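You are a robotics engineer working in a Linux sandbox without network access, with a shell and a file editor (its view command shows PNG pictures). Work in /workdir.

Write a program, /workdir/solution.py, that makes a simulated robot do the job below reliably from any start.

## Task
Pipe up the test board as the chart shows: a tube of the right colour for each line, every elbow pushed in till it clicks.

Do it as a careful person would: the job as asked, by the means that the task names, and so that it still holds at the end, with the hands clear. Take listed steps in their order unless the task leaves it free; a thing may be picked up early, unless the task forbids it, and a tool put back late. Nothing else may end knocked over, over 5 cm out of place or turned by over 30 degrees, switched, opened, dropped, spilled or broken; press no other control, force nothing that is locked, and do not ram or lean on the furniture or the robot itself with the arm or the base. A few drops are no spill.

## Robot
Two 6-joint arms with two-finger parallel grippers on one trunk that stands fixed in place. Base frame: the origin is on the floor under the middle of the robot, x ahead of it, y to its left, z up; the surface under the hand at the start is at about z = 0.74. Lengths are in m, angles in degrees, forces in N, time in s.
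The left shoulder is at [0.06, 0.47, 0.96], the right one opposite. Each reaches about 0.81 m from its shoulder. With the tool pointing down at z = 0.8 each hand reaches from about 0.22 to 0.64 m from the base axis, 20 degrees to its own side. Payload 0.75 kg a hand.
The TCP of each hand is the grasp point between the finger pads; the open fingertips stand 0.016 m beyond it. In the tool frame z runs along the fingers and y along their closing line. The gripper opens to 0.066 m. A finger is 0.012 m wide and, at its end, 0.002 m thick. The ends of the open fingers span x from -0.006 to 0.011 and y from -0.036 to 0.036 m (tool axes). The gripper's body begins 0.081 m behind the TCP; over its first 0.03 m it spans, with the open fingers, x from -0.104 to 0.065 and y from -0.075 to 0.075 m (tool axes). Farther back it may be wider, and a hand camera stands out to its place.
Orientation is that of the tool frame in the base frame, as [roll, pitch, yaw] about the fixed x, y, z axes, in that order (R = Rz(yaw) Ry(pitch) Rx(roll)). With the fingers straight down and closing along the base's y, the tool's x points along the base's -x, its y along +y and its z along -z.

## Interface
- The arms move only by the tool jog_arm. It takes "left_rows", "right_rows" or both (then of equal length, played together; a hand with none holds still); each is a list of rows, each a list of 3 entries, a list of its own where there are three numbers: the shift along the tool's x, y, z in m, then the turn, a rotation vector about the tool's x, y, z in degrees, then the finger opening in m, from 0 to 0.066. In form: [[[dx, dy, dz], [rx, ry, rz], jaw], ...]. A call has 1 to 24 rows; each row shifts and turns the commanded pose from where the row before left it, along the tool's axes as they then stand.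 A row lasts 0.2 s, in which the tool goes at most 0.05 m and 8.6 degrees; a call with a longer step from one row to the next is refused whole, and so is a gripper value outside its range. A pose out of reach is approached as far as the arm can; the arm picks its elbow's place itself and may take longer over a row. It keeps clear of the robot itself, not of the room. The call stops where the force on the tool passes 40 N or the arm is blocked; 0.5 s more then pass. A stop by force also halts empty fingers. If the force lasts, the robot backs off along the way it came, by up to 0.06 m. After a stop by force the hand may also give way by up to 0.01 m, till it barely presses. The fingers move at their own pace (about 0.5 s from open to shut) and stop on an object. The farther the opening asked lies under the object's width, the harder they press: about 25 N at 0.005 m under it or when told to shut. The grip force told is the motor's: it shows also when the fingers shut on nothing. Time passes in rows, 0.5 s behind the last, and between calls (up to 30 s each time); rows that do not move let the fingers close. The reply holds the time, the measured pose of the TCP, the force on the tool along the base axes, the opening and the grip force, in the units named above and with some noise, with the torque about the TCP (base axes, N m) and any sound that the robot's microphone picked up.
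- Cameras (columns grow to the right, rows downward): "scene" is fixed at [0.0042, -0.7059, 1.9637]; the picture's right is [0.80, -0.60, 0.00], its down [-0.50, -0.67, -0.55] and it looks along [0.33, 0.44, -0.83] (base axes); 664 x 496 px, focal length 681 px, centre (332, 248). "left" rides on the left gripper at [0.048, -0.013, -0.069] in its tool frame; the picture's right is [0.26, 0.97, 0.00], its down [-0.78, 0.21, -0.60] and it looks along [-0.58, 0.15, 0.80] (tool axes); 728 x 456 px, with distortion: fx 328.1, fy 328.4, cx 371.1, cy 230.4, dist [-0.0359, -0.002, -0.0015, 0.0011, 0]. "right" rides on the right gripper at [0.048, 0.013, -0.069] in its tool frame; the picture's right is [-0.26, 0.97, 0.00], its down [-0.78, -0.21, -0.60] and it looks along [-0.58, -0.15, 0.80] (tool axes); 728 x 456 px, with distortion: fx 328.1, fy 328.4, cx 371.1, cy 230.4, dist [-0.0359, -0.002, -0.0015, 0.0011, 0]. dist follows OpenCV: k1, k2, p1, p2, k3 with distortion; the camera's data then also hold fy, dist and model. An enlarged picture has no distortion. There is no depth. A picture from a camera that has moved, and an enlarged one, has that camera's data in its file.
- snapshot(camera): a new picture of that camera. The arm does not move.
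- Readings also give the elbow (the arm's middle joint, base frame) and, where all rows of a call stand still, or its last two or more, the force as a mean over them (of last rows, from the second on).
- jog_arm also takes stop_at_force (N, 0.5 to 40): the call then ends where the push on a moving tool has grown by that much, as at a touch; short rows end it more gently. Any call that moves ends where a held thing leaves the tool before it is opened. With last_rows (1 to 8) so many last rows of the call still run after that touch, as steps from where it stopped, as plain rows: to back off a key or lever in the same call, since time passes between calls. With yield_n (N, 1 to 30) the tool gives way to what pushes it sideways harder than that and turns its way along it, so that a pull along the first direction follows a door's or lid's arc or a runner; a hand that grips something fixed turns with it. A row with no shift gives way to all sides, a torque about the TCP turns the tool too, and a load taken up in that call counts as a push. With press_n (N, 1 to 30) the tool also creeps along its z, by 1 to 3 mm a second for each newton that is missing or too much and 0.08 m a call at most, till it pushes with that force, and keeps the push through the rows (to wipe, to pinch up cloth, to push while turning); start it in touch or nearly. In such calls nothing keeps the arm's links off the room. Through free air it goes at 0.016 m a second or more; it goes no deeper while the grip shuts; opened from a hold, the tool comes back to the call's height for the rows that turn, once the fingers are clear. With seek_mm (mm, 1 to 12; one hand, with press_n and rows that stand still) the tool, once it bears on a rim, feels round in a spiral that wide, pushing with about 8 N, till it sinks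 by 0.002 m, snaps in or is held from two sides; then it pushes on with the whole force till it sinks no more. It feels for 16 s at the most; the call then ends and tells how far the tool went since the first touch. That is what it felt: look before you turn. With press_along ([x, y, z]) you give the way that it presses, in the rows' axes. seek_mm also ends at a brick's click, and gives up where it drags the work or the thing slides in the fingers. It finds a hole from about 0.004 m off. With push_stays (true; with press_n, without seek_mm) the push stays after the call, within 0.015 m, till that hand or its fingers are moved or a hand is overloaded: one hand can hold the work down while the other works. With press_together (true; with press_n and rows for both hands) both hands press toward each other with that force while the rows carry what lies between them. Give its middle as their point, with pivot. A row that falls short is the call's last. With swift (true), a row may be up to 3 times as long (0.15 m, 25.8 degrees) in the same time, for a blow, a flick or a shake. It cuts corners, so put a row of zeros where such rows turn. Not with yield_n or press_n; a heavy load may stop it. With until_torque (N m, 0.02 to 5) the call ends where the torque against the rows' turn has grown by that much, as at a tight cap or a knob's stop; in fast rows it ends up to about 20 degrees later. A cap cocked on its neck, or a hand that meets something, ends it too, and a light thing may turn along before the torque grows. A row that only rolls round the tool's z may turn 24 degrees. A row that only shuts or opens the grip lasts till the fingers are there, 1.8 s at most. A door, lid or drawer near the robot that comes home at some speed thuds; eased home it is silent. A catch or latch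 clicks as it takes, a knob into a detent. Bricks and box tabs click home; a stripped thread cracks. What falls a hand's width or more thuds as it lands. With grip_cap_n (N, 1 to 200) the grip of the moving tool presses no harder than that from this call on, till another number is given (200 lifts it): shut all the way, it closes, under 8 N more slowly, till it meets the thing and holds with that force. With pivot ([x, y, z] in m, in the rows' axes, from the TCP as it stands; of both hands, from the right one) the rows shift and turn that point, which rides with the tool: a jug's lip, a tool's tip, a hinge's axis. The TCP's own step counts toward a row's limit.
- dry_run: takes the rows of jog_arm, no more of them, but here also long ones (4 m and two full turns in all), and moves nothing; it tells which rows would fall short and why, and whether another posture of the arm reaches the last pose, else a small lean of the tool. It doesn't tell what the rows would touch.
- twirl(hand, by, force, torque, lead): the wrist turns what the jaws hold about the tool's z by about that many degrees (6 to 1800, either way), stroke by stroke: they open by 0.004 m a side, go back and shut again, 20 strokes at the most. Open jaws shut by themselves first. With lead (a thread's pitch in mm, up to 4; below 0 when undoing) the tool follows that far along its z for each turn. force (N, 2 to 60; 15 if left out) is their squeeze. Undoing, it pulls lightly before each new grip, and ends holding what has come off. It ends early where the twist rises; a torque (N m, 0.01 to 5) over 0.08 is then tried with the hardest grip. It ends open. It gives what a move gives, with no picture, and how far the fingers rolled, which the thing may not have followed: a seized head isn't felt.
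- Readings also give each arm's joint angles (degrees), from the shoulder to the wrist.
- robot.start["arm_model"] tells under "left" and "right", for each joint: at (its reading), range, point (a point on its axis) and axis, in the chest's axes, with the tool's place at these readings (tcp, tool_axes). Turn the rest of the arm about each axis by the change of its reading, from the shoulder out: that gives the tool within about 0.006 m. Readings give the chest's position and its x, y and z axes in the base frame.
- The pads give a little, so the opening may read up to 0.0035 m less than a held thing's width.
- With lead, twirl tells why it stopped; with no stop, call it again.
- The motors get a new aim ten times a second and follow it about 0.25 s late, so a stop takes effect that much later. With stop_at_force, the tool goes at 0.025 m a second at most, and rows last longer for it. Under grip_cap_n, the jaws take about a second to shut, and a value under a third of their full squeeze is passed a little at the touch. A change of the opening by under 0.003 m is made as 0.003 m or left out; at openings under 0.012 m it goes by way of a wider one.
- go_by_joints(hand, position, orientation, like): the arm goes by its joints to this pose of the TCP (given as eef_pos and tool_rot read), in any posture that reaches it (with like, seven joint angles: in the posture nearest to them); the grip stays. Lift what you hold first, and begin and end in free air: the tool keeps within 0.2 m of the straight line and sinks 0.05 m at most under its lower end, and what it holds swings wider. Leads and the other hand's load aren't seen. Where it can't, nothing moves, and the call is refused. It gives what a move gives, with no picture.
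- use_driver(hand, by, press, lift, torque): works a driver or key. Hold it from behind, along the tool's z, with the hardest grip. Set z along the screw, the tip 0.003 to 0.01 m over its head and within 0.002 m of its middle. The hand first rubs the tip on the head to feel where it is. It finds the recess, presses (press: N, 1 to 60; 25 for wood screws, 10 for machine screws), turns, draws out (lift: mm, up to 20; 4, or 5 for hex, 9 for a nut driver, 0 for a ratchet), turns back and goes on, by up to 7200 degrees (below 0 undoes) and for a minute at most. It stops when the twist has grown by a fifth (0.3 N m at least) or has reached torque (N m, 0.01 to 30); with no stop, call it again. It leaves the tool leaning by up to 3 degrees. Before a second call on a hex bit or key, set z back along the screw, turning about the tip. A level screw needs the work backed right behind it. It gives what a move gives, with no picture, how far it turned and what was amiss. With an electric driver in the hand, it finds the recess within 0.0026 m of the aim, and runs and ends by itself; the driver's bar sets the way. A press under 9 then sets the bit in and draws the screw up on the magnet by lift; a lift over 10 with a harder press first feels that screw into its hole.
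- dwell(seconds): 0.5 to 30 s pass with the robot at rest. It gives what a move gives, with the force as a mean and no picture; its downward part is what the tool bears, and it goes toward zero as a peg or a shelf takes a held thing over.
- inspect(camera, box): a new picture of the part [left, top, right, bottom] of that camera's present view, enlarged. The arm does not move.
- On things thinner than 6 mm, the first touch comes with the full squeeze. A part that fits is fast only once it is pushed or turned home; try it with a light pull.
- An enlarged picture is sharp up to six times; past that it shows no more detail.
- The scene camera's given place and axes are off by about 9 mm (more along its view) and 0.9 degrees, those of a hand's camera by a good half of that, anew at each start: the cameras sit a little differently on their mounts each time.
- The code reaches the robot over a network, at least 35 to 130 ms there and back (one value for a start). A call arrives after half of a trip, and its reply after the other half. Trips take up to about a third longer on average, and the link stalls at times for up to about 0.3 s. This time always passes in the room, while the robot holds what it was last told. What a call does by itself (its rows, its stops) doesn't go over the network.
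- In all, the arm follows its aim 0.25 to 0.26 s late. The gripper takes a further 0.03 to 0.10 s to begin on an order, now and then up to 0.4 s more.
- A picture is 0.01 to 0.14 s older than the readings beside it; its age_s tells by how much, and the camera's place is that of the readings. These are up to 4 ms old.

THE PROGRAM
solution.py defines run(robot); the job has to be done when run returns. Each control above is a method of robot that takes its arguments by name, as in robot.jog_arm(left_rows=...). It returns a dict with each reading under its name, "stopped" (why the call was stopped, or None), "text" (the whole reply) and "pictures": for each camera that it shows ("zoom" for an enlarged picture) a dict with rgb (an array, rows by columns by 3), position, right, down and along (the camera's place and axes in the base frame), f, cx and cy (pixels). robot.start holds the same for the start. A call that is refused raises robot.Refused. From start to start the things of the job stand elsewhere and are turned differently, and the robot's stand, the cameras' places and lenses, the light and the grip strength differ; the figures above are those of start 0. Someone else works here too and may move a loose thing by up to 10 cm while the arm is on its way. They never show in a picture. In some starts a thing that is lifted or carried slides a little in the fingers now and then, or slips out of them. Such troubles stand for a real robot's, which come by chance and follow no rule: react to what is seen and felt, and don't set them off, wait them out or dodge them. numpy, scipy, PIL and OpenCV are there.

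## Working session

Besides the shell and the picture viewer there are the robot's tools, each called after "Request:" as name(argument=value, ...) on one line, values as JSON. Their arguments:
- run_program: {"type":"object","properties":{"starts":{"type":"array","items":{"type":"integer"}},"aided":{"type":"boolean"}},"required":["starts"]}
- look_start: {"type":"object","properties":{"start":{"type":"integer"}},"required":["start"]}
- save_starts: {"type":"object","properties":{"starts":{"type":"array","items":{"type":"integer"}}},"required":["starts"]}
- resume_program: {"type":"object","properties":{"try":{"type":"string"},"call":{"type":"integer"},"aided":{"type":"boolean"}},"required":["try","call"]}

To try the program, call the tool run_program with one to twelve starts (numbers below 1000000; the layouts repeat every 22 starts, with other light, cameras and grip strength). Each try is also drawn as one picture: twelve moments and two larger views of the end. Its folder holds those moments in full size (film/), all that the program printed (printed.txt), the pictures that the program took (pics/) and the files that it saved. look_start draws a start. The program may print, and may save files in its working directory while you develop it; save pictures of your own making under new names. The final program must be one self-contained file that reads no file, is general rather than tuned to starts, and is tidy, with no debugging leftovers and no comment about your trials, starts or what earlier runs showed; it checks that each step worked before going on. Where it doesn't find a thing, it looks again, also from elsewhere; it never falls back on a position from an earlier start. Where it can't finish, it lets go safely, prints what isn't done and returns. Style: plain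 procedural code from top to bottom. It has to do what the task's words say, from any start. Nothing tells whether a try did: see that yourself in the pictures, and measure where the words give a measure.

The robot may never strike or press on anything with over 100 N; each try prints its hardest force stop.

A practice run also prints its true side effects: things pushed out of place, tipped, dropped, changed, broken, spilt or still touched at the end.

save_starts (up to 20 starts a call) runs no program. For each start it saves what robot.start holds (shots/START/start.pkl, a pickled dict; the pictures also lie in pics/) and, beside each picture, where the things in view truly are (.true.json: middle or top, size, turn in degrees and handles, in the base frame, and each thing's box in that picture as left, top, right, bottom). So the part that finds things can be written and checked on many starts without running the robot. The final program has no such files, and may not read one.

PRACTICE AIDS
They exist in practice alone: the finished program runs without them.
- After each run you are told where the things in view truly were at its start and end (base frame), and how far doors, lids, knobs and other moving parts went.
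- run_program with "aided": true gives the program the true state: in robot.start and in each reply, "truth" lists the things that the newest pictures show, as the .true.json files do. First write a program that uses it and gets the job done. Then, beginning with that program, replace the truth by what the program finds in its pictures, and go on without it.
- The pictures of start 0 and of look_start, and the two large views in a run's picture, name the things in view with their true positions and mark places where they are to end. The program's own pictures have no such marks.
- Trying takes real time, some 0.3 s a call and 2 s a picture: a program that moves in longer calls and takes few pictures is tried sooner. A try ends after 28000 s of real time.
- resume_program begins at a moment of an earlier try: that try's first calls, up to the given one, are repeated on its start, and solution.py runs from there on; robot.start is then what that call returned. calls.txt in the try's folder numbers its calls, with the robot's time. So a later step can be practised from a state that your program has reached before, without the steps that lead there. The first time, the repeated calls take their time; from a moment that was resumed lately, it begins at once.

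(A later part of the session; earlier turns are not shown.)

Request:
run_program(starts=[20,21], aided=false)

```text
start 20: the program ran to its end; ended at 2660 s after 1466 calls; force stops 1, the hardest at 40 N; side effects: none; picture: runs/052_start20/film.png
truly, at the start (base frame, m): blue air tube middle [0.471, 0.164, 0.757]; blue elbow middle [0.378, 0.227, 0.747], turned 122.0 degrees; blue elbow middle [0.519, 0.156, 0.746], turned -107.0 degrees; blue air tube middle [0.52, -0.211, 0.766]; blue elbow middle [0.483, -0.088, 0.771], turned -163.0 degrees; blue elbow middle [0.524, -0.28, 0.747], turned 140.0 degrees; blue air tube middle [0.454, 0.328, 0.753]; blue elbow middle [0.433, 0.34, 0.747], turned -5.0 degrees; blue elbow middle [0.566, 0.31, 0.765], turned 90.0 degrees; yellow air tube middle [0.458, 0.107, 0.764]; yellow elbow middle [0.377, 0.15, 0.746], turned 172.0 degrees; yellow elbow middle [0.568, 0.088, 0.748], turned 18.0 degrees; yellow air tube middle [0.416, -0.412, 0.743]; yellow elbow middle [0.29, -0.397, 0.746], turned 1.0 degrees; yellow elbow middle [0.518, -0.411, 0.746], turned -109.0 degrees; red air tube middle [0.513, 0.264, 0.752]
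truly, at the end (base frame, m): blue air tube middle [0.457, 0.013, 0.786]; blue elbow middle [0.38, 0.015, 0.778], turned -104.0 degrees; blue elbow middle [0.5, 0.07, 0.778], turned -178.0 degrees; blue air tube middle [0.467, 0.085, 0.798]; blue elbow middle [0.388, 0.081, 0.778], turned -44.0 degrees; blue elbow middle [0.525, 0.022, 0.778], turned -27.0 degrees; blue air tube middle [0.47, 0.016, 0.786]; blue elbow middle [0.458, -0.082, 0.777], turned -83.0 degrees; blue elbow middle [0.447, 0.079, 0.778], turned -61.0 degrees; yellow air tube middle [0.441, -0.034, 0.802]; yellow elbow middle [0.454, 0.011, 0.778], turned -156.0 degrees; yellow elbow middle [0.38, -0.022, 0.778], turned -114.0 degrees; yellow air tube middle [0.473, -0.064, 0.781]; yellow elbow middle [0.38, -0.059, 0.778], turned -101.0 degrees; yellow elbow middle [0.528, -0.132, 0.778], turned -17.0 degrees; red air tube middle [0.455, -0.048, 0.788]

start 21: the program ran to its end; ended at 3018 s after 1618 calls; force stops 0; side effects: none; picture: runs/052_start21/film.png
truly, at the start (base frame, m): blue air tube middle [0.438, 0.32, 0.766]; blue elbow middle [0.31, 0.32, 0.765], turned -90.0 degrees; blue elbow middle [0.566, 0.32, 0.765], turned 90.0 degrees; blue air tube middle [0.417, -0.187, 0.751]; blue elbow middle [0.31, -0.2, 0.765], turned -90.0 degrees; blue elbow middle [0.522, -0.213, 0.746], turned 178.0 degrees; blue air tube middle [0.484, 0.415, 0.767]; blue elbow middle [0.381, 0.411, 0.746], turned 1.0 degrees; blue elbow middle [0.484, 0.397, 0.746], turned -13.0 degrees; yellow air tube middle [0.346, 0.219, 0.744]; yellow elbow middle [0.274, 0.193, 0.748], turned 92.0 degrees; yellow elbow middle [0.458, 0.27, 0.746], turned 178.0 degrees;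 yellow air tube middle [0.43, -0.268, 0.751]; yellow elbow middle [0.415, -0.272, 0.75], turned -110.0 degrees; yellow elbow middle [0.438, -0.24, 0.748], turned 174.0 degrees; red air tube middle [0.55, 0.448, 0.744]
truly, at the end (base frame, m): blue air tube middle [0.44, 0.067, 0.777]; blue elbow middle [0.458, 0.017, 0.778], turned -94.0 degrees; blue elbow middle [0.44, 0.17, 0.778], turned 162.0 degrees; blue air tube middle [0.459, 0.122, 0.789]; blue elbow middle [0.52, 0.11, 0.778], turned 165.0 degrees; blue elbow middle [0.39, 0.179, 0.778], turned -66.0 degrees; blue air tube middle [0.461, 0.112, 0.787]; blue elbow middle [0.38, 0.119, 0.778], turned -65.0 degrees; blue elbow middle [0.499, 0.17, 0.778], turned 174.0 degrees; yellow air tube middle [0.462, 0.04, 0.785]; yellow elbow middle [0.528, -0.032, 0.778], turned -22.0 degrees; yellow elbow middle [0.379, 0.046, 0.778], turned -50.0 degrees; yellow air tube middle [0.412, 0.075, 0.79]; yellow elbow middle [0.447, 0.113, 0.778], turned 126.0 degrees; yellow elbow middle [0.379, 0.083, 0.778], turned -58.0 degrees; red air tube middle [0.48, 0.017, 0.795]
```

```bash
cd /workdir; ls runs/052_start20 runs/052_start20/film; cat runs/052_start2*/printed.txt; cp solution.py tmp/solution_052.py; cp -r src src_052
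```

```text
runs/052_start20:
calls.txt
film
film.png
pics
printed.txt
solution.py

runs/052_start20/film:
00_0s.png
01_52s.png
02_144s.png
03_227s.png
04_365s.png
05_703s.png
06_873s.png
07_1199s.png
08_1481s.png
09_1824s.png
10_2494s.png
11_2660s.png
```

View /workdir/runs/052_start20/film.png

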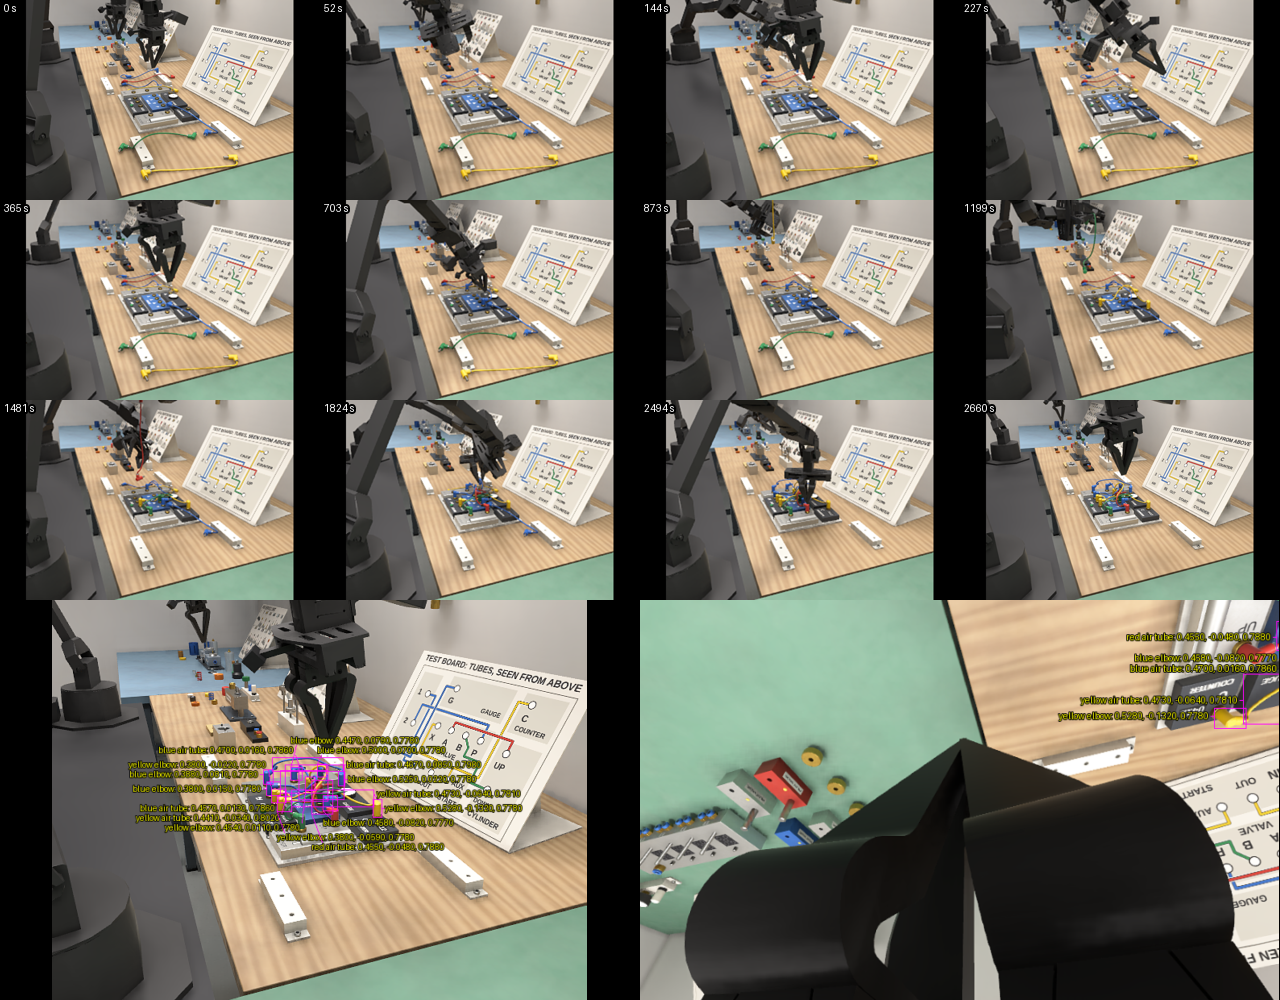

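```bash
cd /workdir && python3 - <<'EOF'
import cv2,glob
for s in (20,21):
    f=sorted(glob.glob(f'runs/052_start{s}/film/*.png'))[-1]; im=cv2.imread(f); print(f,im.shape)
    print(sorted(glob.glob(f'runs/052_start{s}/pics/*.png'),key=lambda p:int(p.split('/')[-1].split('_')[0]))[-6:])
ims=[cv2.imread(sorted(glob.glob(f'runs/052_start{s}/film/*.png'))[-1]) for s in (20,21)]
import numpy as np
cv2.imwrite('tmp/a.png',np.hstack([cv2.resize(i[int(i.shape[0]*.3):int(i.shape[0]*.72),int(i.shape[1]*.28):int(i.shape[1]*.68)],None,fx=3.2,fy=3.2,interpolation=cv2.INTER_CUBIC) for i in ims]))
EOF
tail -5 runs/052_start20/calls.txt; grep -v -E "jog_arm$|snapshot$|inspect$|dwell$|go_by_joints$" runs/052_start20/calls.txt | head; cat runs/052_start20/pics/100_*.json | head -c 900
```

```text
runs/052_start20/film/11_2660s.png (400, 640, 3)
['runs/052_start20/pics/1397_zoom.png', 'runs/052_start20/pics/1399_zoom.png', 'runs/052_start20/pics/1409_zoom.png', 'runs/052_start20/pics/1410_zoom.png', 'runs/052_start20/pics/1412_zoom.png', 'runs/052_start20/pics/1413_zoom.png']
runs/052_start21/film/11_3018s.png (400, 640, 3)
['runs/052_start21/pics/1565_zoom.png', 'runs/052_start21/pics/1566_zoom.png', 'runs/052_start21/pics/1568_zoom.png', 'runs/052_start21/pics/1569_zoom.png', 'runs/052_start21/pics/1580_zoom.png', 'runs/052_start21/pics/1581_zoom.png']
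1462 2648.5 s jog_arm
1463 2651.7 s jog_arm
1464 2654.0 s jog_arm
1465 2657.4 s jog_arm
1466 2660.4 s jog_armcat: 'runs/052_start20/pics/100_*.json': No such file or directory
```

View /workdir/tmp/a.png

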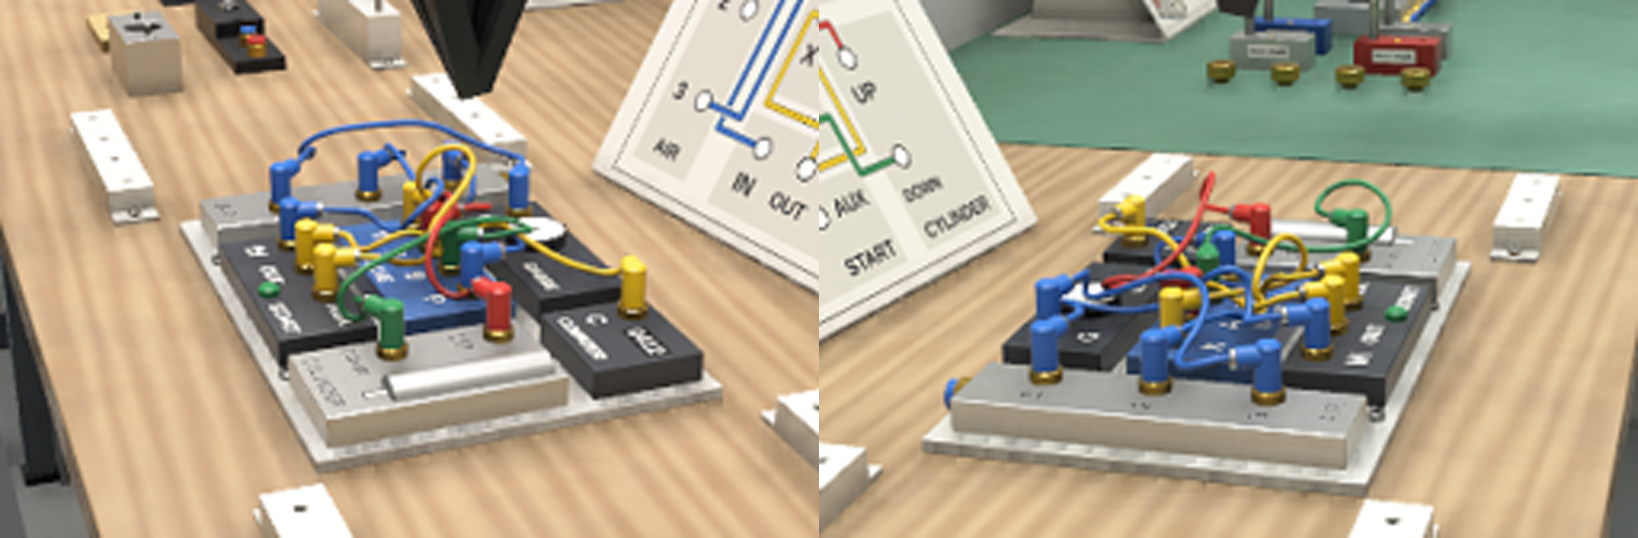

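Request:
run_program(starts=[75,76,77,78,79,80,81,82,83,84,85,88], aided=false)

```text
start 75: the program ran to its end; ended at 2661 s after 1538 calls; force stops 0; side effects: none; picture: runs/053_start75/film.png
truly, at the start (base frame, m): blue air tube middle [0.373, 0.188, 0.759]; blue elbow middle [0.375, 0.175, 0.746], turned -177.0 degrees; blue elbow middle [0.478, 0.201, 0.746], turned 176.0 degrees; blue air tube middle [0.456, -0.289, 0.763]; blue elbow middle [0.377, -0.332, 0.746], turned 78.0 degrees; blue elbow middle [0.492, -0.308, 0.746], turned 5.0 degrees; blue air tube middle [0.467, 0.324, 0.765]; blue elbow middle [0.38, 0.28, 0.746], turned 54.0 degrees; blue elbow middle [0.49, 0.303, 0.746], turned 10.0 degrees; yellow air tube middle [0.344, 0.168, 0.75]; yellow elbow middle [0.275, 0.117, 0.746], turned 139.0 degrees; yellow elbow middle [0.451, 0.234, 0.746], turned -145.0 degrees; yellow air tube middle [0.397, -0.373, 0.748]; yellow elbow middle [0.309, -0.384, 0.748], turned -33.0 degrees; yellow elbow middle [0.521, -0.344, 0.746], turned -162.0 degrees; red air tube middle [0.379, 0.273, 0.755]
truly, at the end (base frame, m): blue air tube middle [0.475, 0.087, 0.8]; blue elbow middle [0.525, 0.022, 0.778], turned -27.0 degrees; blue elbow middle [0.387, 0.082, 0.777], turned -27.0 degrees; blue air tube middle [0.471, 0.031, 0.79]; blue elbow middle [0.446, 0.081, 0.778], turned -42.0 degrees; blue elbow middle [0.457, -0.079, 0.777], turned -47.0 degrees; blue air tube middle [0.459, 0.001, 0.795]; blue elbow middle [0.38, 0.014, 0.778], turned -110.0 degrees; blue elbow middle [0.499, 0.07, 0.778], turned 176.0 degrees; yellow air tube middle [0.441, -0.044, 0.807]; yellow elbow middle [0.38, -0.023, 0.777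], turned -118.0 degrees; yellow elbow middle [0.454, 0.011, 0.778], turned -159.0 degrees; yellow air tube middle [0.468, -0.095, 0.777]; yellow elbow middle [0.527, -0.132, 0.778], turned -13.0 degrees; red air tube middle [0.466, -0.035, 0.8]; red elbow middle [0.444, -0.132, 0.778], turned 17.0 degrees

start 76: the program ran to its end; ended at 3165 s after 1761 calls; force stops 0; side effects: none; picture: runs/053_start76/film.png
truly, at the start (base frame, m): blue air tube middle [0.41, 0.284, 0.753]; blue elbow middle [0.301, 0.258, 0.747], turned -121.0 degrees; blue elbow middle [0.538, 0.304, 0.746], turned -180.0 degrees; blue air tube middle [0.457, -0.267, 0.756]; blue elbow middle [0.423, -0.265, 0.75], turned -126.0 degrees; blue elbow middle [0.528, -0.265, 0.748], turned -64.0 degrees; blue air tube middle [0.491, 0.457, 0.743]; blue elbow middle [0.367, 0.431, 0.746], turned -23.0 degrees; blue elbow middle [0.586, 0.436, 0.747], turned -100.0 degrees; yellow air tube middle [0.443, 0.229, 0.75]; yellow elbow middle [0.334, 0.175, 0.747], turned -134.0 degrees; yellow elbow middle [0.536, 0.221, 0.746], turned 52.0 degrees; yellow air tube middle [0.459, -0.311, 0.743]; yellow elbow middle [0.34, -0.348, 0.746], turned -2.0 degrees; yellow elbow middle [0.559, -0.347, 0.746], turned 97.0 degrees; red air tube middle [0.553, 0.332, 0.746]
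truly, at the end (base frame, m): blue air tube middle [0.514, 0.016, 0.776]; blue elbow middle [0.508, -0.035, 0.778], turned -103.0 degrees; blue elbow middle [0.49, 0.12, 0.778], turned 162.0 degrees; blue air tube middle [0.506, 0.07, 0.791]; blue elbow middle [0.43, 0.069, 0.778], turned -65.0 degrees; blue elbow middle [0.549, 0.12, 0.778], turned 172.0 degrees; blue air tube middle [0.519, 0.07, 0.798]; blue elbow middle [0.439, 0.129, 0.778], turned -64.0 degrees; blue elbow middle [0.574, 0.06, 0.778], turned -164.0 degrees; yellow air tube middle [0.536, -0.005, 0.794]; yellow elbow middle [0.43, -0.005, 0.778], turned -68.0 degrees; yellow elbow middle [0.578, -0.082, 0.778], turned -20.0 degrees; yellow air tube middle [0.492, -0.005, 0.8]; yellow elbow middle [0.504, 0.061, 0.778], turned -158.0 degrees; yellow elbow middle [0.43, 0.029, 0.778], turned -99.0 degrees; red air tube middle [0.513, 0.004, 0.784]

start 77: the program ran to its end; ended at 2773 s after 1512 calls; force stops 1, the hardest at 60 N; side effects: none; picture: runs/053_start77/film.png
truly, at the start (base frame, m): blue air tube middle [0.37, 0.262, 0.767]; blue elbow middle [0.262, 0.219, 0.747], turned -153.0 degrees; blue elbow middle [0.487, 0.246, 0.747], turned -46.0 degrees; blue air tube middle [0.515, -0.298, 0.757]; blue elbow middle [0.39, -0.312, 0.746], turned -131.0 degrees; blue elbow middle [0.636, -0.29, 0.756], turned -95.0 degrees; blue air tube middle [0.432, 0.287, 0.747]; blue elbow middle [0.383, 0.263, 0.747], turned -86.0 degrees; blue elbow middle [0.503, 0.344, 0.746], turned -70.0 degrees; yellow air tube middle [0.387, 0.136, 0.743]; yellow elbow middle [0.291, 0.081, 0.748], turned 139.0 degrees; yellow elbow middle [0.504, 0.138, 0.75],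 turned 145.0 degrees; yellow air tube middle [0.419, -0.433, 0.742]; yellow elbow middle [0.324, -0.428, 0.746], turned 145.0 degrees; yellow elbow middle [0.519, -0.41, 0.746], turned -127.0 degrees; red air tube middle [0.439, 0.222, 0.76]
truly, at the end (base frame, m): blue air tube middle [0.433, 0.023, 0.805]; blue elbow middle [0.5, 0.07, 0.778], turned -179.0 degrees; blue elbow middle [0.38, 0.017, 0.778], turned -78.0 degrees; blue air tube middle [0.471, 0.011, 0.781]; blue elbow middle [0.447, 0.079, 0.778], turned -57.0 degrees; blue elbow middle [0.458, -0.082, 0.778], turned -81.0 degrees; blue air tube middle [0.477, 0.07, 0.79]; blue elbow middle [0.525, 0.021, 0.778], turned -33.0 degrees; blue elbow middle [0.386, 0.082, 0.778], turned -21.0 degrees; yellow air tube middle [0.465, -0.08, 0.793]; yellow elbow middle [0.38, -0.06, 0.778], turned -105.0 degrees; yellow elbow middle [0.527, -0.132, 0.778], turned -16.0 degrees; yellow air tube middle [0.46, -0.028, 0.787]; yellow elbow middle [0.455, 0.011, 0.778], turned -148.0 degrees; yellow elbow middle [0.38, -0.022, 0.778], turned -111.0 degrees; red air tube middle [0.473, -0.068, 0.811]

start 78: the program ran to its end; ended at 2631 s after 1414 calls; force stops 0; side effects: none; picture: runs/053_start78/film.png
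truly, at the start (base frame, m): blue air tube middle [0.598, 0.345, 0.754]; blue elbow middle [0.486, 0.374, 0.746], turned -135.0 degrees; blue elbow middle [0.668, 0.261, 0.746], turned 98.0 degrees; blue air tube middle [0.398, -0.284, 0.757]; blue elbow middle [0.298, -0.277, 0.757], turned -3.0 degrees; blue elbow middle [0.522, -0.255, 0.747], turned 15.0 degrees; blue air tube middle [0.622, 0.41, 0.751]; blue elbow middle [0.578, 0.421, 0.747], turned -25.0 degrees; blue elbow middle [0.674, 0.431, 0.746], turned -22.0 degrees; yellow air tube middle [0.511, 0.224, 0.751]; yellow elbow middle [0.465, 0.18, 0.75], turned 120.0 degrees; yellow elbow middle [0.574, 0.208, 0.747], turned -16.0 degrees; yellow air tube middle [0.445, -0.298, 0.747]; yellow elbow middle [0.358, -0.345, 0.747], turned -115.0 degrees; yellow elbow middle [0.55, -0.323, 0.746], turned 175.0 degrees; red air tube middle [0.54, 0.305, 0.764]
truly, at the end (base frame, m): blue air tube middle [0.503, 0.021, 0.777]; blue elbow middle [0.491, 0.12, 0.777], turned 170.0 degrees; blue elbow middle [0.508, -0.035, 0.778], turned -107.0 degrees; blue air tube middle [0.488, 0.061, 0.784]; blue elbow middle [0.55, 0.12, 0.778], turned 180.0 degrees; blue elbow middle [0.43, 0.068, 0.778], turned -72.0 degrees; blue air tube middle [0.538, 0.09, 0.798]; blue elbow middle [0.44, 0.127, 0.778], turned -85.0 degrees; blue elbow middle [0.574, 0.06, 0.778], turned -161.0 degrees; yellow air tube middle [0.506, -0.031, 0.787]; yellow elbow middle [0.578, -0.082, 0.778], turned -21.0 degrees; yellow elbow middle [0.43, -0.005, 0.778], turned -63.0 degrees; yellow air tube middle [0.475, 0.005, 0.804]; yellow elbow middle [0.504, 0.061, 0.778], turned -155.0 degrees; yellow elbow middle [0.43, 0.029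, 0.778], turned -104.0 degrees; red air tube middle [0.515, -0.01, 0.787]

start 79: the program ran to its end; ended at 2973 s after 1644 calls; force stops 0; side effects: none; picture: runs/053_start79/film.png
truly, at the start (base frame, m): blue air tube middle [0.471, 0.208, 0.759]; blue elbow middle [0.388, 0.146, 0.746], turned 36.0 degrees; blue elbow middle [0.467, 0.247, 0.746], turned -48.0 degrees; blue air tube middle [0.477, -0.296, 0.746]; blue elbow middle [0.411, -0.286, 0.747], turned -92.0 degrees; blue elbow middle [0.51, -0.333, 0.751], turned 150.0 degrees; blue air tube middle [0.403, 0.307, 0.746]; blue elbow middle [0.277, 0.272, 0.747], turned -174.0 degrees; blue elbow middle [0.52, 0.309, 0.746], turned 88.0 degrees; yellow air tube middle [0.452, 0.162, 0.743]; yellow elbow middle [0.454, 0.146, 0.749], turned 22.0 degrees; yellow elbow middle [0.503, 0.197, 0.746], turned -55.0 degrees; yellow air tube middle [0.352, -0.394, 0.754]; yellow elbow middle [0.251, -0.354, 0.747], turned 117.0 degrees; yellow elbow middle [0.469, -0.43, 0.746], turned 79.0 degrees; red air tube middle [0.438, 0.218, 0.767]
truly, at the end (base frame, m): blue air tube middle [0.471, -0.016, 0.786]; blue elbow middle [0.379, -0.037, 0.778], turned -119.0 degrees; blue elbow middle [0.504, 0.021, 0.778], turned -140.0 degrees; blue air tube middle [0.476, 0.036, 0.795]; blue elbow middle [0.389, 0.029, 0.778], turned -60.0 degrees; blue elbow middle [0.525, -0.029, 0.778], turned -31.0 degrees; blue air tube middle [0.484, -0.04, 0.789]; blue elbow middle [0.448, 0.028, 0.778], turned -73.0 degrees; blue elbow middle [0.458, -0.132, 0.777], turned -85.0 degrees; yellow air tube middle [0.401, -0.022, 0.779]; yellow elbow middle [0.449, -0.029, 0.778],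 turned 24.0 degrees; yellow elbow middle [0.378, -0.075, 0.777], turned -141.0 degrees; yellow air tube middle [0.47, -0.128, 0.799]; yellow elbow middle [0.528, -0.182, 0.778], turned -16.0 degrees; yellow elbow middle [0.379, -0.111, 0.778], turned -120.0 degrees; red air tube middle [0.447, -0.085, 0.783]

start 80: the program ran to its end; ended at 2997 s after 1680 calls; force stops 0; side effects: none; picture: runs/053_start80/film.png
truly, at the start (base frame, m): blue air tube middle [0.419, 0.267, 0.756]; blue elbow middle [0.309, 0.256, 0.749], turned -123.0 degrees; blue elbow middle [0.548, 0.272, 0.748], turned -55.0 degrees; blue air tube middle [0.475, -0.231, 0.756]; blue elbow middle [0.36, -0.25, 0.765], turned -90.0 degrees; blue elbow middle [0.529, -0.23, 0.747], turned 6.0 degrees; blue air tube middle [0.48, 0.477, 0.755]; blue elbow middle [0.374, 0.418, 0.746], turned -84.0 degrees; blue elbow middle [0.579, 0.468, 0.748], turned -68.0 degrees; yellow air tube middle [0.422, 0.197, 0.748]; yellow elbow middle [0.305, 0.16, 0.755], turned 119.0 degrees; yellow elbow middle [0.549, 0.223, 0.746], turned 18.0 degrees; yellow air tube middle [0.379, -0.394, 0.745]; yellow elbow middle [0.475, -0.338, 0.747], turned 78.0 degrees; yellow elbow middle [0.371, -0.501, 0.746], turned 27.0 degrees; red air tube middle [0.543, 0.291, 0.747]
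truly, at the end (base frame, m): blue air tube middle [0.516, 0.02, 0.777]; blue elbow middle [0.491, 0.12, 0.778], turned 168.0 degrees; blue elbow middle [0.508, -0.035, 0.778], turned -105.0 degrees; blue air tube middle [0.534, 0.08, 0.789]; blue elbow middle [0.44, 0.128, 0.778], turned -75.0 degrees; blue elbow middle [0.574, 0.06, 0.778], turned -162.0 degrees; blue air tube middle [0.503, 0.06, 0.798]; blue elbow middle [0.43, 0.068, 0.778], turned -76.0 degrees; blue elbow middle [0.55, 0.12, 0.778], turned -180.0 degrees; yellow air tube middle [0.51, 0.042, 0.795]; yellow elbow middle [0.505, 0.061, 0.778], turned -148.0 degrees; yellow elbow middle [0.43, 0.03, 0.778], turned -95.0 degrees; yellow air tube middle [0.519, -0.03, 0.788]; yellow elbow middle [0.578, -0.082, 0.778], turned -22.0 degrees; yellow elbow middle [0.43, -0.006, 0.778], turned -77.0 degrees; red air tube middle [0.519, 0.006, 0.787]

start 81: the program ran to its end; ended at 2647 s after 1442 calls; force stops 0; side effects: none; picture: runs/053_start81/film.png
truly, at the start (base frame, m): blue air tube middle [0.603, 0.256, 0.744]; blue elbow middle [0.592, 0.383, 0.747], turned -172.0 degrees; blue elbow middle [0.625, 0.202, 0.746], turned -151.0 degrees; blue air tube middle [0.441, -0.285, 0.765]; blue elbow middle [0.406, -0.289, 0.747], turned 170.0 degrees; blue elbow middle [0.486, -0.301, 0.753], turned -121.0 degrees; blue air tube middle [0.602, 0.361, 0.752]; blue elbow middle [0.488, 0.305, 0.746], turned 28.0 degrees; blue elbow middle [0.687, 0.369, 0.746], turned 48.0 degrees; yellow air tube middle [0.357, 0.21, 0.754]; yellow elbow middle [0.252, 0.169, 0.747], turned -119.0 degrees; yellow elbow middle [0.486, 0.215, 0.746], turned 133.0 degrees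; yellow air tube middle [0.473, -0.325, 0.75]; yellow elbow middle [0.444, -0.397, 0.747], turned -95.0 degrees; yellow elbow middle [0.566, -0.345, 0.765], turned 90.0 degrees; red air tube middle [0.582, 0.327, 0.747]
truly, at the end (base frame, m): blue air tube middle [0.457, 0.081, 0.793]; blue elbow middle [0.525, 0.021, 0.778], turned -29.0 degrees; blue elbow middle [0.387, 0.081, 0.778], turned -30.0 degrees; blue air tube middle [0.453, 0.032, 0.781]; blue elbow middle [0.378, 0.021, 0.778], turned -35.0 degrees; blue elbow middle [0.499, 0.07, 0.778], turned 173.0 degrees; blue air tube middle [0.482, 0.0, 0.785]; blue elbow middle [0.447, 0.079, 0.778], turned -62.0 degrees; blue elbow middle [0.458, -0.083, 0.778], turned -87.0 degrees; yellow air tube middle [0.448, -0.074, 0.786]; yellow elbow middle [0.528, -0.132, 0.778], turned -16.0 degrees; yellow elbow middle [0.379, -0.062, 0.777], turned -128.0 degrees; yellow air tube middle [0.43, -0.047, 0.809]; yellow elbow middle [0.38, -0.023, 0.778], turned -116.0 degrees; yellow elbow middle [0.454, 0.011, 0.778], turned -159.0 degrees; red air tube middle [0.465, -0.06, 0.779]

start 82: the program ran to its end; ended at 2658 s after 1470 calls; force stops 1, the hardest at 40 N; side effects: none; picture: runs/053_start82/film.png
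truly, at the start (base frame, m): blue air tube middle [0.365, 0.242, 0.76]; blue elbow middle [0.258, 0.211, 0.746], turned -3.0 degrees; blue elbow middle [0.488, 0.254, 0.746], turned 172.0 degrees; blue air tube middle [0.381, -0.296, 0.752]; blue elbow middle [0.261, -0.314, 0.747], turned 141.0 degrees; blue elbow middle [0.484, -0.305, 0.746], turned 54.0 degrees; blue air tube middle [0.382, 0.275, 0.764]; blue elbow middle [0.373, 0.27, 0.746], turned 148.0 degrees; blue elbow middle [0.482, 0.288, 0.746], turned -151.0 degrees; yellow air tube middle [0.368, 0.173, 0.75]; yellow elbow middle [0.279, 0.123, 0.747], turned -93.0 degrees; yellow elbow middle [0.48, 0.168, 0.746], turned 92.0 degrees; yellow air tube middle [0.354, -0.342, 0.753]; yellow elbow middle [0.278, -0.397, 0.747], turned -87.0 degrees; yellow elbow middle [0.476, -0.357, 0.746], turned 132.0 degrees; red air tube middle [0.57, 0.27, 0.757]
truly, at the end (base frame, m): blue air tube middle [0.465, 0.008, 0.788]; blue elbow middle [0.38, 0.015, 0.778], turned -101.0 degrees; blue elbow middle [0.499, 0.07, 0.778], turned 173.0 degrees; blue air tube middle [0.485, -0.004, 0.789]; blue elbow middle [0.447, 0.079, 0.778], turned -57.0 degrees; blue elbow middle [0.458, -0.083, 0.778], turned -86.0 degrees; blue air tube middle [0.48, 0.098, 0.78]; blue elbow middle [0.525, 0.021, 0.778], turned -31.0 degrees; blue elbow middle [0.387, 0.081, 0.778], turned -33.0 degrees; yellow air tube middle [0.47, -0.007, 0.785]; yellow elbow middle [0.455, 0.011, 0.778], turned -155.0 degrees; yellow elbow middle [0.38, -0.021, 0.778], turned -101.0 degrees; yellow air tube middle [0.481, -0.103, 0.769]; yellow elbow middle [0.528, -0.132, 0.778], turned -17.0 degrees; yellow elbow middle [0.379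, -0.062, 0.778], turned -125.0 degrees; red air tube middle [0.452, -0.037, 0.778]

start 83: the program ran to its end; ended at 2725 s after 1545 calls; force stops 0; side effects: none; picture: runs/053_start83/film.png
truly, at the start (base frame, m): blue air tube middle [0.47, 0.238, 0.775]; blue elbow middle [0.44, 0.233, 0.746], turned -30.0 degrees; blue elbow middle [0.528, 0.251, 0.746], turned -180.0 degrees; blue air tube middle [0.458, -0.289, 0.744]; blue elbow middle [0.458, -0.327, 0.746], turned 174.0 degrees; blue elbow middle [0.565, -0.251, 0.746], turned -172.0 degrees; blue air tube middle [0.459, 0.372, 0.744]; blue elbow middle [0.404, 0.336, 0.747], turned -109.0 degrees; blue elbow middle [0.576, 0.403, 0.747], turned -48.0 degrees; yellow air tube middle [0.505, 0.223, 0.746]; yellow elbow middle [0.434, 0.189, 0.747], turned -73.0 degrees; yellow elbow middle [0.609, 0.185, 0.747], turned -85.0 degrees; yellow air tube middle [0.417, -0.304, 0.756]; yellow elbow middle [0.294, -0.327, 0.747], turned -170.0 degrees; yellow elbow middle [0.53, -0.329, 0.746], turned 80.0 degrees; red air tube middle [0.404, 0.319, 0.757]
truly, at the end (base frame, m): blue air tube middle [0.502, 0.093, 0.788]; blue elbow middle [0.55, 0.12, 0.778], turned 179.0 degrees; blue elbow middle [0.43, 0.068, 0.778], turned -69.0 degrees; blue air tube middle [0.498, 0.018, 0.782]; blue elbow middle [0.508, -0.034, 0.778], turned -104.0 degrees; blue elbow middle [0.488, 0.121, 0.778], turned 145.0 degrees; blue air tube middle [0.534, 0.087, 0.801]; blue elbow middle [0.44, 0.129, 0.778], turned -67.0 degrees; blue elbow middle [0.574, 0.06, 0.778], turned -163.0 degrees; yellow air tube middle [0.472, 0.033, 0.802]; yellow elbow middle [0.43, 0.029, 0.778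], turned -102.0 degrees; yellow elbow middle [0.504, 0.061, 0.778], turned -159.0 degrees; yellow air tube middle [0.535, -0.016, 0.778]; yellow elbow middle [0.578, -0.082, 0.778], turned -23.0 degrees; yellow elbow middle [0.43, -0.006, 0.778], turned -73.0 degrees; red air tube middle [0.521, -0.02, 0.798]

start 84: the program ran to its end; ended at 2758 s after 1560 calls; force stops 0; side effects: none; picture: runs/053_start84/film.png
truly, at the start (base frame, m): blue air tube middle [0.365, 0.255, 0.755]; blue elbow middle [0.251, 0.212, 0.747], turned -144.0 degrees; blue elbow middle [0.489, 0.268, 0.746], turned 107.0 degrees; blue air tube middle [0.488, -0.325, 0.762]; blue elbow middle [0.386, -0.332, 0.746], turned 14.0 degrees; blue elbow middle [0.493, -0.31, 0.746], turned -43.0 degrees; blue air tube middle [0.561, 0.332, 0.755]; blue elbow middle [0.513, 0.308, 0.746], turned -156.0 degrees; blue elbow middle [0.664, 0.38, 0.746], turned 135.0 degrees; yellow air tube middle [0.366, 0.139, 0.744]; yellow elbow middle [0.291, 0.089, 0.746], turned 133.0 degrees; yellow elbow middle [0.487, 0.183, 0.746], turned 78.0 degrees; yellow air tube middle [0.381, -0.407, 0.747]; yellow elbow middle [0.285, -0.395, 0.747], turned -142.0 degrees; yellow elbow middle [0.482, -0.366, 0.746], turned -148.0 degrees; red air tube middle [0.589, 0.35, 0.744]
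truly, at the end (base frame, m): blue air tube middle [0.469, 0.009, 0.788]; blue elbow middle [0.458, -0.081, 0.778], turned -75.0 degrees; blue elbow middle [0.447, 0.079, 0.778], turned -63.0 degrees; blue air tube middle [0.463, 0.012, 0.8]; blue elbow middle [0.38, 0.015, 0.778], turned -96.0 degrees; blue elbow middle [0.5, 0.07, 0.778], turned -179.0 degrees; blue air tube middle [0.478, 0.091, 0.795]; blue elbow middle [0.525, 0.021, 0.778], turned -27.0 degrees; blue elbow middle [0.387, 0.082, 0.778], turned -26.0 degrees; yellow air tube middle [0.447, -0.083, 0.795]; yellow elbow middle [0.38, -0.06, 0.778], turned -104.0 degrees; yellow elbow middle [0.527, -0.132, 0.778], turned -13.0 degrees; yellow air tube middle [0.446, -0.006, 0.8]; yellow elbow middle [0.458, 0.017, 0.778], turned -79.0 degrees; yellow elbow middle [0.379, -0.023, 0.778], turned -120.0 degrees; red air tube middle [0.463, -0.059, 0.804]

start 85: the program ran to its end; ended at 2639 s after 1513 calls; force stops 0; side effects: none; picture: runs/053_start85/film.png
truly, at the start (base frame, m): blue air tube middle [0.488, 0.27, 0.766]; blue elbow middle [0.36, 0.27, 0.765], turned -90.0 degrees; blue elbow middle [0.616, 0.27, 0.765], turned 90.0 degrees; blue air tube middle [0.405, -0.231, 0.755]; blue elbow middle [0.302, -0.256, 0.747], turned -117.0 degrees; blue elbow middle [0.527, -0.259, 0.746], turned 111.0 degrees; blue air tube middle [0.597, 0.362, 0.745]; blue elbow middle [0.517, 0.356, 0.747], turned 83.0 degrees; blue elbow middle [0.69, 0.387, 0.746], turned -90.0 degrees; yellow air tube middle [0.502, 0.211, 0.764]; yellow elbow middle [0.481, 0.213, 0.746], turned -166.0 degrees; yellow elbow middle [0.572, 0.183, 0.747], turned 115.0 degrees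; yellow air tube middle [0.425, -0.29, 0.758]; yellow elbow middle [0.332, -0.345, 0.747], turned -118.0 degrees; yellow elbow middle [0.528, -0.305, 0.746], turned 113.0 degrees; red air tube middle [0.608, 0.3, 0.758]
truly, at the end (base frame, m): blue air tube middle [0.509, 0.085, 0.79]; blue elbow middle [0.55, 0.12, 0.778], turned -179.0 degrees; blue air tube middle [0.498, 0.011, 0.78]; blue elbow middle [0.508, -0.035, 0.778], turned -103.0 degrees; blue air tube middle [0.506, 0.071, 0.795]; blue elbow middle [0.44, 0.129, 0.778], turned -64.0 degrees; blue elbow middle [0.574, 0.06, 0.778], turned -165.0 degrees; yellow air tube middle [0.499, 0.032, 0.8]; yellow elbow middle [0.43, 0.029, 0.778], turned -105.0 degrees; yellow elbow middle [0.505, 0.061, 0.778], turned -149.0 degrees; yellow air tube middle [0.508, -0.021, 0.786]; yellow elbow middle [0.578, -0.082, 0.778], turned -21.0 degrees; yellow elbow middle [0.43, -0.005, 0.778], turned -64.0 degrees; red air tube middle [0.52, -0.009, 0.791]; red elbow middle [0.508, 0.034, 0.778], turned -81.0 degrees; red elbow middle [0.502, -0.087, 0.778], turned -82.0 degrees

start 88: the program ran to its end; ended at 2773 s after 1516 calls; force stops 0; side effects: none; picture: runs/053_start88/film.png
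truly, at the start (base frame, m): blue air tube middle [0.59, 0.162, 0.755]; blue elbow middle [0.464, 0.187, 0.747], turned -103.0 degrees; blue elbow middle [0.702, 0.182, 0.747], turned 42.0 degrees; blue air tube middle [0.624, -0.318, 0.755]; blue elbow middle [0.511, -0.368, 0.746], turned -91.0 degrees; blue elbow middle [0.713, -0.34, 0.748], turned -103.0 degrees; blue air tube middle [0.485, 0.334, 0.743]; blue elbow middle [0.365, 0.324, 0.746], turned -82.0 degrees; blue elbow middle [0.588, 0.337, 0.747], turned -123.0 degrees; yellow air tube middle [0.415, 0.147, 0.751]; yellow elbow middle [0.34, 0.103, 0.751], turned -102.0 degrees; yellow elbow middle [0.541, 0.141, 0.746], turned 57.0 degrees; yellow air tube middle [0.535, -0.459, 0.744]; yellow elbow middle [0.41, -0.478, 0.747], turned -74.0 degrees; yellow elbow middle [0.586, -0.426, 0.746], turned -85.0 degrees; red air tube middle [0.641, 0.212, 0.753]
truly, at the end (base frame, m): blue air tube middle [0.504, -0.037, 0.787]; blue elbow middle [0.429, -0.038, 0.778], turned -132.0 degrees; blue elbow middle [0.554, 0.021, 0.778], turned -137.0 degrees; blue air tube middle [0.535, -0.049, 0.782]; blue elbow middle [0.498, 0.028, 0.778], turned -68.0 degrees; blue elbow middle [0.508, -0.133, 0.778], turned -88.0 degrees; blue air tube middle [0.528, -0.012, 0.791]; blue elbow middle [0.439, 0.029, 0.778], turned -63.0 degrees; blue elbow middle [0.576, -0.03, 0.778], turned -46.0 degrees; yellow air tube middle [0.504, -0.026, 0.776]; yellow elbow middle [0.502, -0.028, 0.778], turned -6.0 degrees; yellow elbow middle [0.43, -0.071, 0.778], turned -96.0 degrees; yellow air tube middle [0.535, -0.133, 0.784]; yellow elbow middle [0.429, -0.111, 0.778], turned -123.0 degrees; yellow elbow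 middle [0.578, -0.182, 0.778], turned -19.0 degrees; red air tube middle [0.494, -0.105, 0.796]
```

```bash
cd /workdir; wc -c runs/053_*/printed.txt; cat > dev/ends.py <<'EOF'
"""ends.py RUN starts... : the board in the last film frame, enlarged"""
import cv2,glob,sys,numpy as np
out=[]
for s in sys.argv[2:]:
    im=cv2.imread(sorted(glob.glob(f'/workdir/runs/{sys.argv[1]}_start{s}/film/*.png'))[-1]); h,w=im.shape[:2]
    c=cv2.resize(im[int(h*.34):int(h*.70),int(w*.28):int(w*.70)],None,fx=3.3,fy=3.3,interpolation=cv2.INTER_CUBIC)
    cv2.putText(c,s,(8,30),0,1,(255,255,255),2); out.append(c)
while len(out)%2: out.append(out[0]*0)
cv2.imwrite('/workdir/tmp/a.png',np.vstack([np.hstack(out[i:i+2]) for i in range(0,len(out),2)]))
EOF
python3 dev/ends.py 053 75 76 77 78 79 80; cp tmp/a.png tmp/b.png; python3 dev/ends.py 053 81 82 83 84 85 88
```

```text
0 runs/053_start75/printed.txt
0 runs/053_start76/printed.txt
0 runs/053_start77/printed.txt
0 runs/053_start78/printed.txt
0 runs/053_start79/printed.txt
0 runs/053_start80/printed.txt
0 runs/053_start81/printed.txt
0 runs/053_start82/printed.txt
0 runs/053_start83/printed.txt
0 runs/053_start84/printed.txt
0 runs/053_start85/printed.txt
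0 runs/053_start88/printed.txt
0 total
```

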